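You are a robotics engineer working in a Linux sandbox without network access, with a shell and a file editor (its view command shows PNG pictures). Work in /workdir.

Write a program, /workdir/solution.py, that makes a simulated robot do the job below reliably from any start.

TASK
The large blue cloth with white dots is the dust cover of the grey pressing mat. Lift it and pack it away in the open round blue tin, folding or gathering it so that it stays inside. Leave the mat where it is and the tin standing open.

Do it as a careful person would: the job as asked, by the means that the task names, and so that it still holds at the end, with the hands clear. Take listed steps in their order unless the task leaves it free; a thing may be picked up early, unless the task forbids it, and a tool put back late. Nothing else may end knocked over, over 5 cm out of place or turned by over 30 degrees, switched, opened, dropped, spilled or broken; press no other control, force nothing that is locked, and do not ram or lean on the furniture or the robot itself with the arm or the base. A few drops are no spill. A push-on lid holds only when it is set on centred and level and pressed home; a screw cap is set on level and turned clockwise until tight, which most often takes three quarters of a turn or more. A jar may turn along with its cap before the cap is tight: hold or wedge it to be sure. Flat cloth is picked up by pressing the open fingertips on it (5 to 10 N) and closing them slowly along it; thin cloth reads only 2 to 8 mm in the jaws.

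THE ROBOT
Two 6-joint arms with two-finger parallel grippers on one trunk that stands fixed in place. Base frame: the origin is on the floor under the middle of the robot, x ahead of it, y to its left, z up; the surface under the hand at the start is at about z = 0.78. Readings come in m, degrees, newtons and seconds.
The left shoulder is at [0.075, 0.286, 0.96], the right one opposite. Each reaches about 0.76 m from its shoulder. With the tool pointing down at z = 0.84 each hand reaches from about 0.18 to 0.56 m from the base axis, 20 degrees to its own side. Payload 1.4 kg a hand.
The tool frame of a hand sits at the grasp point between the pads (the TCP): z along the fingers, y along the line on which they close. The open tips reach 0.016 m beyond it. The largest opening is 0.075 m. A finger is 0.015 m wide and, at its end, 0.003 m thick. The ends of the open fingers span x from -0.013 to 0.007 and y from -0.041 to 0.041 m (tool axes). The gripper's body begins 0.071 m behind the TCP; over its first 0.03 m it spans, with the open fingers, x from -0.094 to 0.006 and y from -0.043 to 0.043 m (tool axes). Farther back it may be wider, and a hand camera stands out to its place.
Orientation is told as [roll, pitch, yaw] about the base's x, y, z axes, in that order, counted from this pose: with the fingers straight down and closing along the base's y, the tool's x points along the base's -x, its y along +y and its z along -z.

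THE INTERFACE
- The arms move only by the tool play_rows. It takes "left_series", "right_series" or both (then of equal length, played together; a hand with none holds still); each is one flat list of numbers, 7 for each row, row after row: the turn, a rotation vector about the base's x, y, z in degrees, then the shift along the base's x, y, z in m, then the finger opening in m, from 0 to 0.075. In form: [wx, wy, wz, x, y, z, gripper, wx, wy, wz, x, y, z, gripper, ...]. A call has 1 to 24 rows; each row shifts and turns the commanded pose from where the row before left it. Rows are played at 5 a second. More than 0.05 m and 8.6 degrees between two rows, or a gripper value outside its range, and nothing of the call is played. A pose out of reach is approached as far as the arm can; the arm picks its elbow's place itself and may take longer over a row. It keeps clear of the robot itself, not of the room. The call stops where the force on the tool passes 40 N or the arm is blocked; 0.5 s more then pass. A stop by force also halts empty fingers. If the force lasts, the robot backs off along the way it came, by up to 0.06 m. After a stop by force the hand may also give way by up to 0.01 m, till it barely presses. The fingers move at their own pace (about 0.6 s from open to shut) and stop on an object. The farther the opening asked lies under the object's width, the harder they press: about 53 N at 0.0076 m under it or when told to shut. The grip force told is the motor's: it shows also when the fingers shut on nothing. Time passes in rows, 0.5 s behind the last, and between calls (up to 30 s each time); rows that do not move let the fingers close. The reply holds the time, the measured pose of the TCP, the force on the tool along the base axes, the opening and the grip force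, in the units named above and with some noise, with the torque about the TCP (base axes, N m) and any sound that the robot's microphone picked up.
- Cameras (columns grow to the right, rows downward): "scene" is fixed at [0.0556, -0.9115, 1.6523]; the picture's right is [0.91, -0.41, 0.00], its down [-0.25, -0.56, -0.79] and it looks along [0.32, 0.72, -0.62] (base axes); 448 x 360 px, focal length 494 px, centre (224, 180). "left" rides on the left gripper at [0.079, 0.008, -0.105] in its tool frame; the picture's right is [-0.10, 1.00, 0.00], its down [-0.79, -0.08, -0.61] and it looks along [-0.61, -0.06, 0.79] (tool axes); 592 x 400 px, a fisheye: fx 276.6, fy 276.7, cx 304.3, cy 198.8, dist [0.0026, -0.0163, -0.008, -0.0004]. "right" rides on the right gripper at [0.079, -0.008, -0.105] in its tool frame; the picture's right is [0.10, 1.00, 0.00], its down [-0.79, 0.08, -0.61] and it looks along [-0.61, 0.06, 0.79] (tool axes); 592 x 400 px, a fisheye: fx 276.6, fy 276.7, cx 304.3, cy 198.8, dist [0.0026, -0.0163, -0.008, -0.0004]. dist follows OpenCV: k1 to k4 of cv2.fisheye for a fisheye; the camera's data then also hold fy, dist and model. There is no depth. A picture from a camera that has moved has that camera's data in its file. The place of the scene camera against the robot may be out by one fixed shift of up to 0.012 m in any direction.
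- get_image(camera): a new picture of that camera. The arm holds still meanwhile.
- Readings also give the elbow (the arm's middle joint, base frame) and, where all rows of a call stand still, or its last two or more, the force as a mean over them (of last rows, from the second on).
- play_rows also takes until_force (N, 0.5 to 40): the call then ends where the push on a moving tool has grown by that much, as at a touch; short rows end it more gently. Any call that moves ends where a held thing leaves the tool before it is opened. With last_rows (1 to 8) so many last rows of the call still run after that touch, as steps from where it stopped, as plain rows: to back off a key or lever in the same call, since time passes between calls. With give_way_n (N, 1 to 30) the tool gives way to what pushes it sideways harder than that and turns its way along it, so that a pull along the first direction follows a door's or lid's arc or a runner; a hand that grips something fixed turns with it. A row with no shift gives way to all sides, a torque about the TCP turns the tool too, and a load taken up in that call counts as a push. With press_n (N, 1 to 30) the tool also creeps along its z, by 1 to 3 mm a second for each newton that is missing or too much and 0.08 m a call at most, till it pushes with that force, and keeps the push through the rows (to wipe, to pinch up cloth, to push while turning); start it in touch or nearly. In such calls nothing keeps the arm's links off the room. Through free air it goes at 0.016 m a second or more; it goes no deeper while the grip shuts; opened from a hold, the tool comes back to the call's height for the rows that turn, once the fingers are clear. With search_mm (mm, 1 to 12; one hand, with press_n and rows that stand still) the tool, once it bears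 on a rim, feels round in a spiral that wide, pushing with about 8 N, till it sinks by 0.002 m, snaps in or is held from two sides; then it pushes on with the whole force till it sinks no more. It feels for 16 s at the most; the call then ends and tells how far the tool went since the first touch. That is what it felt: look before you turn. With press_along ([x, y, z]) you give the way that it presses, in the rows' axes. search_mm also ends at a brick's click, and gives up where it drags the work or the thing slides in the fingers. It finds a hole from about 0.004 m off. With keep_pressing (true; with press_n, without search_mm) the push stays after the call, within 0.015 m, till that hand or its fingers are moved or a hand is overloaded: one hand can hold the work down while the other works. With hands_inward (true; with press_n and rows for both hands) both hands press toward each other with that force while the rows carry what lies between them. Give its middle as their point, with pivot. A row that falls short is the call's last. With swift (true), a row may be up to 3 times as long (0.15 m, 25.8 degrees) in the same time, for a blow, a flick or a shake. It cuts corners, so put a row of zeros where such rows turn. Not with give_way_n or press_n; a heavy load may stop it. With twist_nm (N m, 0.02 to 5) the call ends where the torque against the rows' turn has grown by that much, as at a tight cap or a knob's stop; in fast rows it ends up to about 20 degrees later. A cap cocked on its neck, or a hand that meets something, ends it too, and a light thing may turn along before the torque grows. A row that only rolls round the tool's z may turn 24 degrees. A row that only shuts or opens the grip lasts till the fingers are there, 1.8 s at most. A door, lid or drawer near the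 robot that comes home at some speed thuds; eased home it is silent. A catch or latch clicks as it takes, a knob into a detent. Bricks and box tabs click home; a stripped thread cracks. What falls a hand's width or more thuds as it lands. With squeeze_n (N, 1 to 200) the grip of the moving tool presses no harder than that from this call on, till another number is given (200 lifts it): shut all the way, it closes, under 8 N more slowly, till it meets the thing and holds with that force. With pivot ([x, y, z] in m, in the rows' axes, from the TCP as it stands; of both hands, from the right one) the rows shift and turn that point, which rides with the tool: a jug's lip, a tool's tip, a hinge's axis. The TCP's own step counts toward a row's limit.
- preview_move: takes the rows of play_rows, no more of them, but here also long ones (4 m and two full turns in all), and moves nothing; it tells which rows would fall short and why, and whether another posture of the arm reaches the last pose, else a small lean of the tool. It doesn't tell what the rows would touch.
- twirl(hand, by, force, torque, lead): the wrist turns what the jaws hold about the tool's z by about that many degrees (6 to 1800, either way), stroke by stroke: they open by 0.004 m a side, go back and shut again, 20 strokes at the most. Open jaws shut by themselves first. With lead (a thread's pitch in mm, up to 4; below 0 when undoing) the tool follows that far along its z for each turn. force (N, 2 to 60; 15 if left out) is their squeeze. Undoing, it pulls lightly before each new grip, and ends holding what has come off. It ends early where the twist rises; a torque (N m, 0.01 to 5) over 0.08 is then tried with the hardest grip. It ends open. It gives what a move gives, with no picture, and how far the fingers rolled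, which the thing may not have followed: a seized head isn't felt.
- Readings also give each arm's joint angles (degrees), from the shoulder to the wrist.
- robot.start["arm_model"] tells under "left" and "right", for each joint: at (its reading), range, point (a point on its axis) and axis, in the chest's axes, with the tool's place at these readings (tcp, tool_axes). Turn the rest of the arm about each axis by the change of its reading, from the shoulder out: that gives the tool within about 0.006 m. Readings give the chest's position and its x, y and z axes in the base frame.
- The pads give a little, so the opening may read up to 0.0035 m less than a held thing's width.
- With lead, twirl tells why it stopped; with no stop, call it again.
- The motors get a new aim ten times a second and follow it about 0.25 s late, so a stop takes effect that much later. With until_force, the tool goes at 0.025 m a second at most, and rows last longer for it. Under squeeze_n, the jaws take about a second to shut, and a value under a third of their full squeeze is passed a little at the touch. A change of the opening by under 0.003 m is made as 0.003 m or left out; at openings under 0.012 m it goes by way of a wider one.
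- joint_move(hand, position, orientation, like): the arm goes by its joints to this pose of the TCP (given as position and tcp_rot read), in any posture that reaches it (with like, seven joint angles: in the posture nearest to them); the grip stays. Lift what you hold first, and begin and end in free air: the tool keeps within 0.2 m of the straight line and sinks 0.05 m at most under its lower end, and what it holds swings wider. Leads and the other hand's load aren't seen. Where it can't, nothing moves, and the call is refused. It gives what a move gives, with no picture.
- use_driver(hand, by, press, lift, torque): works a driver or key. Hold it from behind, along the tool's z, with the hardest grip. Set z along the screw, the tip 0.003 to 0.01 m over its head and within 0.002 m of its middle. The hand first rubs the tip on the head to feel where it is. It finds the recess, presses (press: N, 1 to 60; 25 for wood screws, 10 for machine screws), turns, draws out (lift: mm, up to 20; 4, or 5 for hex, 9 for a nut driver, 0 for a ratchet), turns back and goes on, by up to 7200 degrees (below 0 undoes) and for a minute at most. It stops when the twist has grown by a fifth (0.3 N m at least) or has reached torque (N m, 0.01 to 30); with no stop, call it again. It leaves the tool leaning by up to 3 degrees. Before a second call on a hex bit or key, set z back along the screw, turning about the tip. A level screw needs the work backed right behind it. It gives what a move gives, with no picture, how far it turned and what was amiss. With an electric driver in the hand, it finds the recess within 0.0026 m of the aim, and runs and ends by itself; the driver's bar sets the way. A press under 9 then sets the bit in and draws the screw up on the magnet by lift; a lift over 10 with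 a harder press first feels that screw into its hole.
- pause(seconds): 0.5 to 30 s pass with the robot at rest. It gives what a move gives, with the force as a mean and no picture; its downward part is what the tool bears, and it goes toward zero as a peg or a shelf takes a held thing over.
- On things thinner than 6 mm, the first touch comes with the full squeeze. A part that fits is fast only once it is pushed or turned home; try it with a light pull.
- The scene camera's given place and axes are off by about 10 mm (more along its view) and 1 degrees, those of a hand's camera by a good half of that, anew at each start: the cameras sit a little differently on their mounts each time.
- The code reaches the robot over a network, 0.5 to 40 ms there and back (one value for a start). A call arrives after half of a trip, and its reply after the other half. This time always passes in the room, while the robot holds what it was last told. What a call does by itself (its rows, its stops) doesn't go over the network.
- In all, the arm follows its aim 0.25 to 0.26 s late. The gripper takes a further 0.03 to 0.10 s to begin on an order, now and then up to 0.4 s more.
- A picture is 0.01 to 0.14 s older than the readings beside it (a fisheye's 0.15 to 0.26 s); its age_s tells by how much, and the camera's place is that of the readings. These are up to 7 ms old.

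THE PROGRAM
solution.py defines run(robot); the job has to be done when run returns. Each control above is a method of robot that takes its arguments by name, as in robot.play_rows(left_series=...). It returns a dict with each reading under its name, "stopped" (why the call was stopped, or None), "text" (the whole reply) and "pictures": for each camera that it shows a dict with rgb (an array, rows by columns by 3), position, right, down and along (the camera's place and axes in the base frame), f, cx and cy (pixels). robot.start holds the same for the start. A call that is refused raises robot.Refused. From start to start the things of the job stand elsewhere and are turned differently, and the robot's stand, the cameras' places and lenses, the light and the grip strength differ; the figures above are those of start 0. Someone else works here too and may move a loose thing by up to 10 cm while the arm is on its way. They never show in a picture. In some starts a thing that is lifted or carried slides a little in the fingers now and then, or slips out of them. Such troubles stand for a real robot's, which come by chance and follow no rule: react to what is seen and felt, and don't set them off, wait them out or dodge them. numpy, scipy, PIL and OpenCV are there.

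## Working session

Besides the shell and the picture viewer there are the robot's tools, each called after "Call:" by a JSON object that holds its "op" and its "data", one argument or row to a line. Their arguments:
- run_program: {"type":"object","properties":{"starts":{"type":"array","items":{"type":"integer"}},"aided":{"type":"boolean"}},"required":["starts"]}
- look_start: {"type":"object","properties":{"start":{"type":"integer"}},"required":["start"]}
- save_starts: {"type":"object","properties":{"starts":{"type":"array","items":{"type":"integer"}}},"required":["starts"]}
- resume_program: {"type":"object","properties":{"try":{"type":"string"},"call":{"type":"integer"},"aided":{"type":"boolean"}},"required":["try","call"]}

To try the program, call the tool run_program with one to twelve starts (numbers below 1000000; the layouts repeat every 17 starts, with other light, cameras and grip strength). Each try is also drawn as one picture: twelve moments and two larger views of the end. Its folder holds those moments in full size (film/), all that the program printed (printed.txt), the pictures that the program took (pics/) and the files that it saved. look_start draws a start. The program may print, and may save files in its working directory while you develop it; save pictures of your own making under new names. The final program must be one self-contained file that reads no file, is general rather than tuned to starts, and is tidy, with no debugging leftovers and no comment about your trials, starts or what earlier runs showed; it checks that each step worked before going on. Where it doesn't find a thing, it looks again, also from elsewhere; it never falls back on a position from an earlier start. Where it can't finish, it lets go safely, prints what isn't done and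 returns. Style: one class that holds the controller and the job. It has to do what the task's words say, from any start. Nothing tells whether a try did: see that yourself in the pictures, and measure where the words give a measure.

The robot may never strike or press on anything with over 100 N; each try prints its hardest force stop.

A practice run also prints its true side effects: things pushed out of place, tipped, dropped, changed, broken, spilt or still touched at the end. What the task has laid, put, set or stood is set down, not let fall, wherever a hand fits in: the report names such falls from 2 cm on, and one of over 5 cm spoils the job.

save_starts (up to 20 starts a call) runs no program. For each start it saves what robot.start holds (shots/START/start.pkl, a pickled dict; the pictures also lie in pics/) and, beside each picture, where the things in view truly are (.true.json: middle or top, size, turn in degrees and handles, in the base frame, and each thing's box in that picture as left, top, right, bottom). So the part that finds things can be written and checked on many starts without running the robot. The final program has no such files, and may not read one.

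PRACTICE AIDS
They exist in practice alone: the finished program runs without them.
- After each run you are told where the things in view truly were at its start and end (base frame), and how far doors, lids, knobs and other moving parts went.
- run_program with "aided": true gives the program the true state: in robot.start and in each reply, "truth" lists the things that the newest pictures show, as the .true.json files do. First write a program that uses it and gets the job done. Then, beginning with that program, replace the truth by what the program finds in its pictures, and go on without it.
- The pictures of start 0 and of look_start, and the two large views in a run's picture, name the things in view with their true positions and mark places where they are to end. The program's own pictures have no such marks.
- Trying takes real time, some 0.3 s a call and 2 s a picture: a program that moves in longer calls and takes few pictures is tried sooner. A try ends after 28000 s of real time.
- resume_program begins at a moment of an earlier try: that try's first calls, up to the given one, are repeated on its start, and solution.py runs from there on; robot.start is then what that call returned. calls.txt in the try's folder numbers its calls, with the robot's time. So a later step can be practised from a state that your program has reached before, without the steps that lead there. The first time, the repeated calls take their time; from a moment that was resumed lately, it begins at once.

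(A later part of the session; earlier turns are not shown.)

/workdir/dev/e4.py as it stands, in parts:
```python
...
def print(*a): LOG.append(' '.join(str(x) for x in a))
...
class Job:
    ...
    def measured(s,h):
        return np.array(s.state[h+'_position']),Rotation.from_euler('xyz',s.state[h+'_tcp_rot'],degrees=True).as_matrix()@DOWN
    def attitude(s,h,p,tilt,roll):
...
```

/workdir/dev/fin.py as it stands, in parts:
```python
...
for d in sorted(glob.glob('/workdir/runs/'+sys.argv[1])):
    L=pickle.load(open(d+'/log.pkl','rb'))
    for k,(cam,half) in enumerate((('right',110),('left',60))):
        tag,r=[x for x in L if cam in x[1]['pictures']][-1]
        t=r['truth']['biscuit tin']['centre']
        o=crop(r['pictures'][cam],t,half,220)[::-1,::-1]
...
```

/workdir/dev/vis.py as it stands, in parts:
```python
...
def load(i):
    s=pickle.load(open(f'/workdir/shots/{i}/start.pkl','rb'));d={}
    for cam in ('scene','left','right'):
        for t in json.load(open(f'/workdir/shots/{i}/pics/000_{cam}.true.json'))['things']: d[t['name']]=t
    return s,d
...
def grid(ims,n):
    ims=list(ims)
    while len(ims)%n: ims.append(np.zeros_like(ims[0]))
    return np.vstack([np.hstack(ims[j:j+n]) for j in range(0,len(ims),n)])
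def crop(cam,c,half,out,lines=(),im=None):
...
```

View /workdir/dev/o.png

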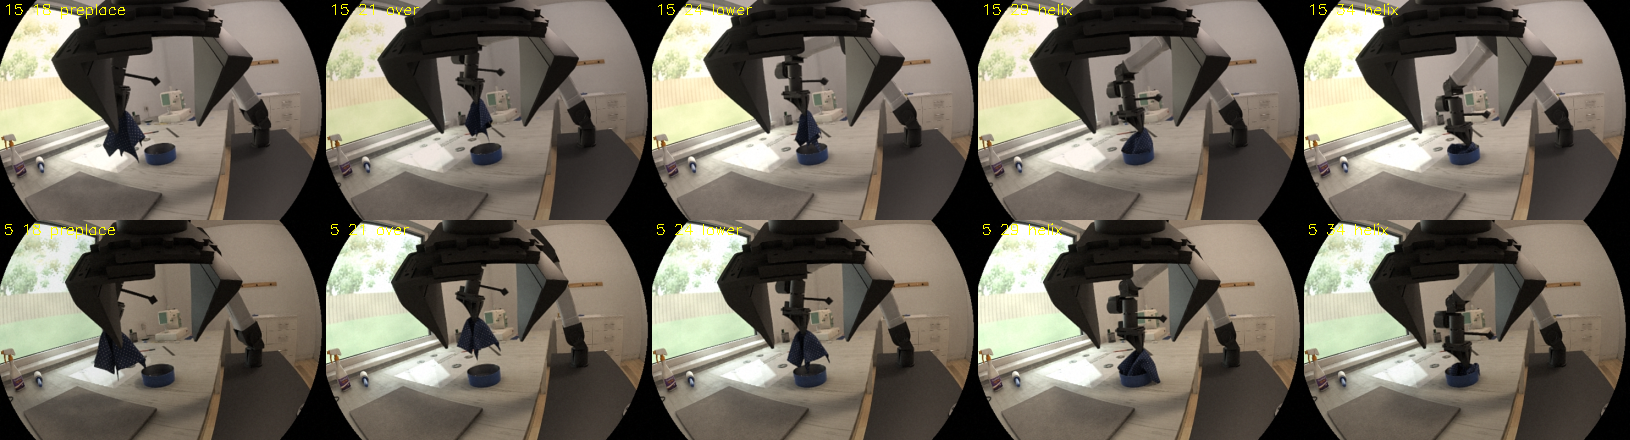

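```bash
cd /workdir; cat > dev/per.py <<'E'
import numpy as np, cv2
from scipy.spatial.transform import Rotation
TABLE=0.78;TIN_R=0.068;TIN_H=0.05;RIM=TABLE+TIN_H
class View:
    def __init__(self,picture,pivot=None):
        self.cam=picture
        self.position=np.array(picture['position'],float)
        self.axes=np.array([picture[k] for k in ('right','down','along')],float)
        self.pivot=self.position if pivot is None else np.array(pivot,float)
        self.fisheye=picture.get('model')=='fisheye'
        rgb=picture['rgb'].astype(np.float32)
        self.valid=cv2.erode((cv2.blur(rgb.max(2),(5,5))>5).astype(np.uint8),np.ones((3,3)))>0
        soft=cv2.GaussianBlur(rgb,(0,0),0.8)
        log=np.log(soft+8)
        grey=log.mean(2)
        lit=self.valid&(grey>np.median(grey[self.valid]))
        tint=log-grey[...,None]
        tint-=np.median(tint[lit],axis=0)
        self.light=grey
        self.blue=np.minimum(tint[...,2]-tint[...,0],1.4*(tint[...,2]-tint[...,1]))
    def project(self,P):
        c=self.cam;d=(P-self.position)@self.axes.T
        x,y,z=d[...,0],d[...,1],d[...,2]
        if self.fisheye:
            r=np.hypot(x,y)+1e-9;t=np.minimum(np.arctan2(r,z),1.5);k=c['dist'];t2=t*t
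            s=t*(1+t2*(k[0]+t2*(k[1]+t2*(k[2]+t2*k[3]))))/r
        else: s=1/np.maximum(z,1e-3)
        return np.stack([c['cx']+c['f']*s*x,c['cy']+c.get('fy',c['f'])*s*y],-1).astype(np.float32)
    def sample(self,image,P):
        uv=self.project(P);shape=uv.shape[:-1];uv=uv.reshape(-1,shape[-1],2)
        return cv2.remap(image,uv,None,cv2.INTER_LINEAR,borderMode=cv2.BORDER_CONSTANT,borderValue=(np.nan,)*4).reshape(shape+image.shape[2:])
    def features(self,blur):
        f=np.dstack([self.light,self.blue])
        if blur>0.6: f=cv2.GaussianBlur(f,(0,0),blur)
        f[~self.valid]=np.nan
        return f
def tin_evidence(view,feat,params,gap,n=48):
    """params rows: x,y,dz,lean_x,lean_y"""
    a=np.linspace(0,2*np.pi,n,endpoint=False);out=np.c_[np.cos(a),np.sin(a),np.zeros(n)]
    foot=np.c_[params[:,:2],TABLE+params[:,2]]
    turn=Rotation.from_rotvec(np.c_[params[:,3:5],np.zeros(len(params))]).as_matrix()
    def at(r,z):
        P=foot[:,None]+out*r+[0,0,z]
        return view.sample(feat,(P-view.pivot)@turn+view.pivot)
    facing=(view.position-foot)@out.T-TIN_R
    rim=at(TIN_R+gap,TIN_H)-at(TIN_R-gap,TIN_H)
    base=at(TIN_R+gap,0)-at(TIN_R-gap,0)
    wall=at(TIN_R,TIN_H/2)[...,1]
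    def soft(x): return np.tanh(np.maximum(x,0)/0.3)
    near=facing>0.012
    outline=np.where(near[...,None],base,rim)
    e_out=soft(0.7*outline[...,0]-outline[...,1])
    e_rim=np.where(near,soft(np.hypot(0.7*rim[...,0],rim[...,1])),np.nan)
    e_wall=np.where(facing>0.04,np.clip(wall/0.4,0,1),np.nan)
    return e_out,e_rim,e_wall,facing
def tin_score(view,feat,params,gap,n=48):
    e_out,e_rim,e_wall,facing=tin_evidence(view,feat,params,gap,n)
    return (np.nan_to_num(e_out,nan=0.2).sum(1)+np.nan_to_num(e_rim,nan=0).sum(1)+np.nansum(e_wall,1))/(n+(facing>0.012).sum(1)+(facing>0.04).sum(1))
def fit_tin(view,guess,spread=0.02,lean=(0,0),sig=(0.01,0.06),rng=np.random.default_rng(0)):
    mean=np.array([*guess,0,*lean]);prior=mean.copy()
    S=np.array([spread,spread,sig[0],sig[1],sig[1]])
    cov=np.diag(S**2)
    px=view.cam['f']/np.linalg.norm(view.position-[*guess,RIM])
    for gap in (0.010,0.006,0.003,0.0015):
        gap=max(gap,1.2/px)
        feat=view.features(0.5*gap*px)
        for it in range(5):
            p=rng.multivariate_normal(mean,cov,300)
            s=tin_score(view,feat,p,gap)-0.004*(((p-prior)/S)[:,2:]**2).sum(1)
            el=p[np.argsort(-s)[:40]]
            d=el-mean;cov=0.3*cov+0.7*d.T@d/len(d);mean=el.mean(0)
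        cov=cov*1.5
    return mean,tin_score(view,feat,mean[None],gap)[0],tin_evidence(view,feat,mean[None],gap)
def tin_points(view,p,n=40):
    a=np.linspace(0,2*np.pi,n,endpoint=False);out=np.c_[np.cos(a),np.sin(a),np.zeros(n)]
    turn=Rotation.from_rotvec([p[3],p[4],0]).as_matrix();foot=np.array([p[0],p[1],TABLE+p[2]])
    near=(view.position-foot)@out.T>TIN_R
    P=np.r_[foot+out*TIN_R+[0,0,TIN_H],(foot+out*TIN_R)[near]]
    return view.project((P-view.pivot)@turn+view.pivot)
E
cat > dev/t1.py <<'E'
import sys,glob,pickle,time,warnings
from vis import crop,grid
from per import *
np.set_printoptions(precision=1,suppress=True,linewidth=220)
ims=[]
for d in sorted(glob.glob('/workdir/runs/00[67]*')):
    L=pickle.load(open(d+'/log.pkl','rb'));out=[];seen=set()
    for tag,r in L:
        for cam,p in r['pictures'].items():
            key=tag[4:]+'/'+cam
            if key not in sys.argv[1].split(',') or key in seen: continue
            seen.add(key)
            t=np.array(r['truth']['biscuit tin']['centre'])
            v=View(p,r.get(cam+'_position'));t0=time.time()
            m,s,e=fit_tin(v,t[:2],sig=(0.01,0.06) if cam!='scene' else (0.01,0.02))
            out.append(f"{str(np.r_[(m[:2]-t[:2])*1000,m[2]*1000,np.degrees(m[3:])]):34s} {s:.2f}")
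            px=p['f']/np.linalg.norm(v.position-t)
            o=crop(p,t,0.11*px,150,[(tin_points(v,m,24),(0,255,255))]);cv2.putText(o,d.split('start')[-1],(3,14),0,0.5,(0,0,255),1);ims.append(o)
    print(f"{d.split('start')[-1]:3s}",*out,sep=' | ')
print(time.time()-t0)
cv2.imwrite('/workdir/dev/o.png',grid(ims,12))
E
cd dev; python3 t1.py survey/right,tinview/right,final/right,survey/left
```

```text
14  | [  6.3  -5.  -13.9  -0.3  -0.4]    0.79 | [ 26.7 -42.5  -0.5  -1.6  -0.6]    0.31 | [ 9.  -1.9 -4.2 -0.5 -1.5]         0.71 | [ 3.  -2.  -6.1  0.1 -0.1]         0.84
2   | [ -1.    0.2 -16.    1.7  -1.9]    0.75 | [-22.8 -13.7  -2.2  -3.5   0.2]    0.25 | [ 1.3 -2.4 -8.  -0.6 -3.1]         0.61 | [-9.1  1.3 -9.6 -0.4  2.3]         0.84
3   | [ 6.  -1.3 -8.9  1.7 -1.2]         0.50 | [-2.  98.7  3.3  8.7  5.6]         0.29 | [ 1.5  0.4 -0.9  0.1 -1.8]         0.63 | [-6.2  2.4 -4.6  1.3  3.6]         0.90
9   | [-5.  -1.  -4.6 -3.2  5.7]         0.76 | [ 40.6 -32.9  -8.   -1.   -2. ]    0.44 | [-2.3  1.9 -2.3 -3.2  5.2]         0.59 | [-0.1 12.  -3.5  0.3  4.1]         0.83
0   | [-2.9 -5.9 -4.7 -0.4  1.4]         0.46 | [16.8 -6.6 -8.5 -6.4  0.6]         0.81 | [ 5.6  1.9 -2.   0.4 -1.1]         0.68 | [ 4.1  3.7 -1.8  1.8 -0.5]         0.86
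1   | [  2.9  -9.6 -12.9  -0.8  -1.8]    0.47 | [ -7.  -44.9   3.9   3.9   2.2]    0.77 | [ 4.6 -6.7 -8.  -1.4 -2.2]         0.64 | [ 3.4 -4.2 -7.2  0.  -2.3]         0.71
10  | [ -2.2 -11.7  -4.   -0.4  -0.6]    0.34 | [ -1.1 -33.4   5.2   0.5   3.4]    0.72 | [-25.5   2.   -3.9   1.    9.2]    0.50 | [ 0.1  1.  -1.8 -0.2 -2.1]         0.76
12  | [ 6.3 -3.4 -7.3 -0.5 -0.3]         0.82 | [ 16.5 -19.5 -11.9  -4.7  -1. ]    0.80 | [ 8.5 -3.5 -0.3 -0.9 -0.5]         0.67 | [ 9.7 -6.7  3.  -2.  -3.4]         0.75
13  | [ -1.5  -8.3 -10.6  -1.4  -1.2]    0.33 | [-13.6 -46.5   3.4   0.4   3.2]    0.77 | [-25.1   3.6  -5.2   3.9  12.1]    0.54 | [-7.5 -2.2 -7.   0.5  3.9]         0.76
15  | [ 0.3  3.3 -7.5 -1.7  3.5]         0.75 | [  7.  -25.    2.5   4.2  -2.1]    0.81 | [ 3.  -4.   1.  -0.8  2.8]         0.70 | [ 6.8 -6.6  6.6 -4.8  0.4]         0.69
16  | [ 6.2  6.9 -0.1  0.2  1.8]         0.64 | [  1.4 -45.9  10.7   4.6   5. ]    0.74 | [-1.1 -2.4  3.5 -1.9  5.5]         0.64 | [ 6.1 -0.3 -0.7 -0.5  3.8]         0.80
4   | [ -1.2  -1.7 -12.8   1.9   0.3]    0.77 | [ 8.  -5.7 -7.3  1.1 -2.1]         0.83 | [ 4.9 -0.7 -3.2  1.3 -2.1]         0.65 | [ 1.5 -2.2 -2.9  0.6 -1.1]         0.76
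5   | [ -5.  -16.5  -7.7  -3.3   2.6]    0.33 | [ 23.1 -40.8   3.3   4.3  -0.8]    0.82 | [ 13.    1.5 -16.3   0.5  -2.2]    0.60 | [ -4.5 -13.  -13.1  -6.    2.9]    0.56
6   | [-7.2 -2.4 -6.9 -0.   4.1]         0.81 | [ 24.9 -14.    1.4   3.7  -1.2]    0.82 | [-3.1 -4.7  1.9  0.1  1.9]         0.60 | [-4.  -5.8  2.2 -0.3  2.4]         0.77
7   | [-5.5 -5.1 -7.1 -2.4 -1.9]         0.88 | [  9.3 -40.9   3.3   2.4   3.7]    0.81 | [-1.6  1.3  3.8 -3.7 -0.9]         0.66 | [ 3.8  5.7  5.8 -1.1 -3.6]         0.81
8   | [11.7 16.5 -8.5 -0.9  3. ]         0.62 | [-17.3 -28.5  -7.6  -0.4  -1.4]    0.84 | [-0.1 -0.6 -2.2 -1.4  7.4]         0.58 | [12.6  0.3 -0.1 -1.3  0.9]         0.74
0.20576763153076172
```

View /workdir/dev/o.png

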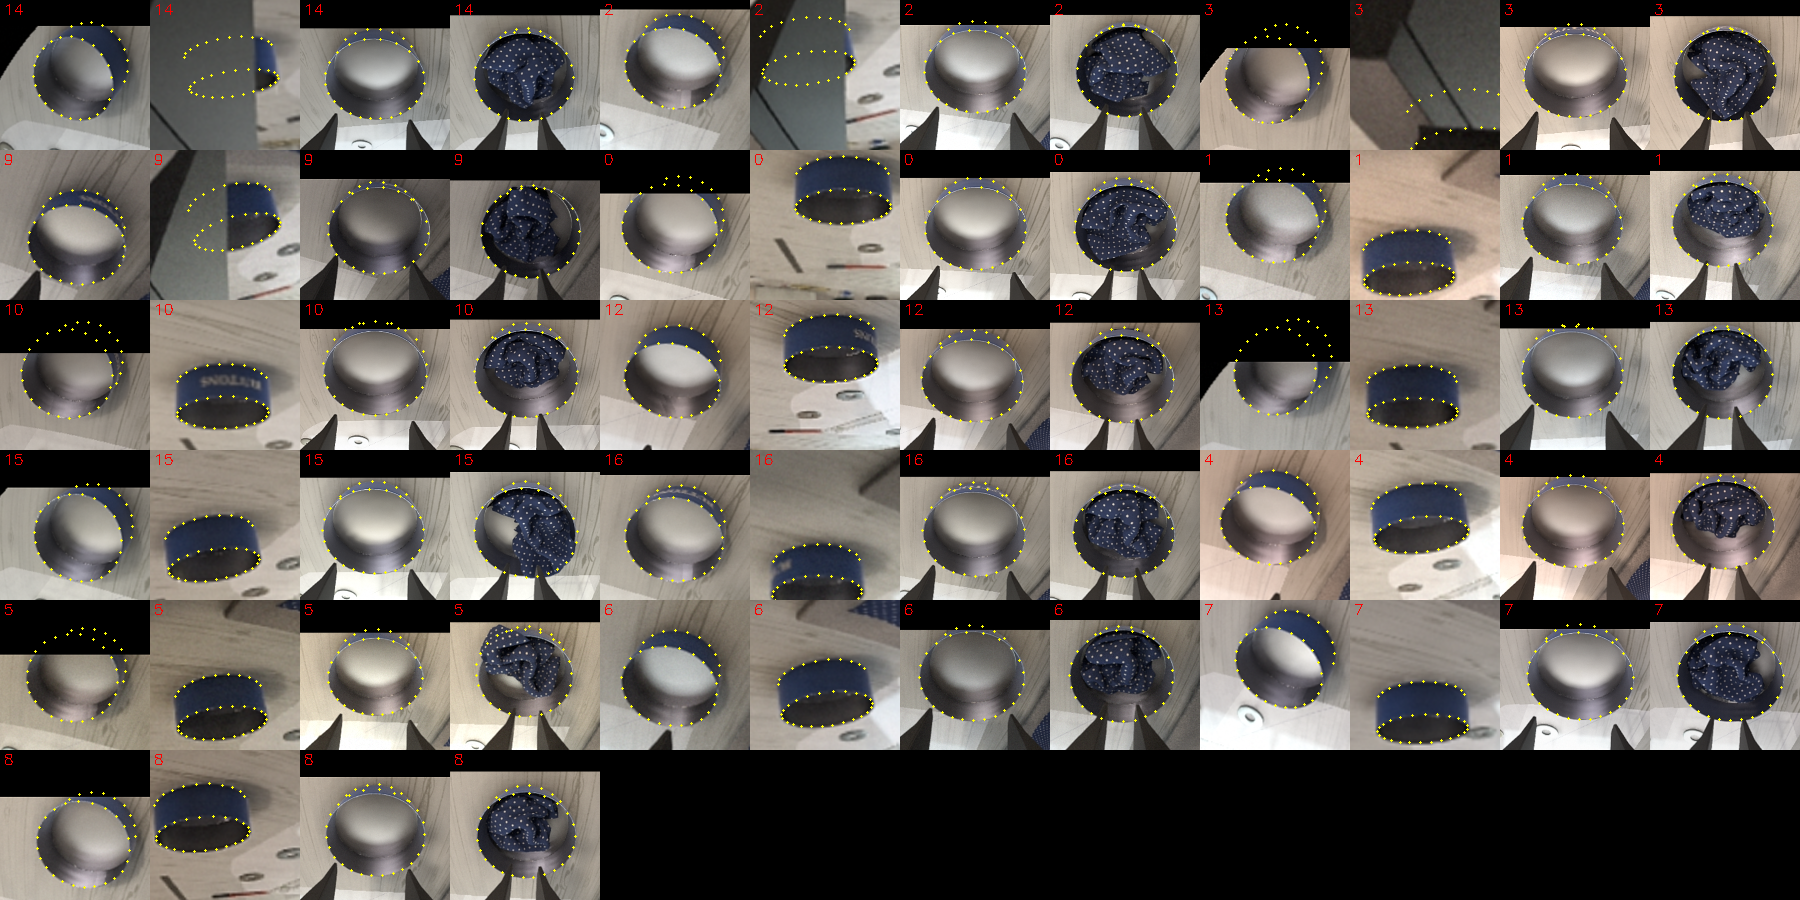

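```bash
cd /workdir/dev; cat > t2.py <<'E'
import sys,glob,pickle
from vis import crop,grid
from per import *
rows=[]
for d in sorted(glob.glob('/workdir/runs/00[67]*')):
    for tag,r in pickle.load(open(d+'/log.pkl','rb')):
        for cam,p in r['pictures'].items():
            if tag[4:] in('clothview','final','preplace','above') and cam!='scene':
                v=View(p);m=(v.blue>0.2)&v.valid
                rows.append((tag[4:]+'/'+cam,np.median(v.blue[m]) if m.any() else 0,d.split('start')[-1],p,v))
ims=[]
for k in ('clothview/right','above/right','final/right','preplace/left'):
    R=sorted([x for x in rows if x[0]==k],key=lambda x:x[1]);print(k,[round(float(x[1]),2) for x in R[::max(1,len(R)//12)]])
    for x in R[:2]:
        im=x[3]['rgb'][::-1,::-1,::-1];b=x[4].blue[::-1,::-1]
        c=np.zeros_like(im);c[b>0.1]=(90,90,90);c[b>0.16]=(0,0,255);c[b>0.22]=(0,255,255);c[b>0.3]=(255,255,255)
        ims+=[cv2.resize(im,None,fx=.6,fy=.6),cv2.resize(c,None,fx=.6,fy=.6)]
cv2.imwrite('o.png',grid(ims,4))
E
python3 t2.py
```

```text
clothview/right [0.48, 0.5, 0.51, 0.52, 0.52, 0.52, 0.53, 0.53, 0.54, 0.54, 0.54, 0.54, 0.55, 0.55, 0.56, 0.56]
above/right [0.54, 0.55, 0.56, 0.56, 0.56, 0.56, 0.56, 0.57, 0.57, 0.57, 0.57, 0.57, 0.57, 0.58, 0.59, 0.59]
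final/right [0.4, 0.45, 0.46, 0.47, 0.47, 0.48, 0.48, 0.49, 0.49, 0.5, 0.51, 0.52]
preplace/left [0.42, 0.42, 0.42, 0.43, 0.43, 0.44, 0.44, 0.44, 0.44, 0.44, 0.44, 0.45, 0.45, 0.45, 0.48, 0.49]
```

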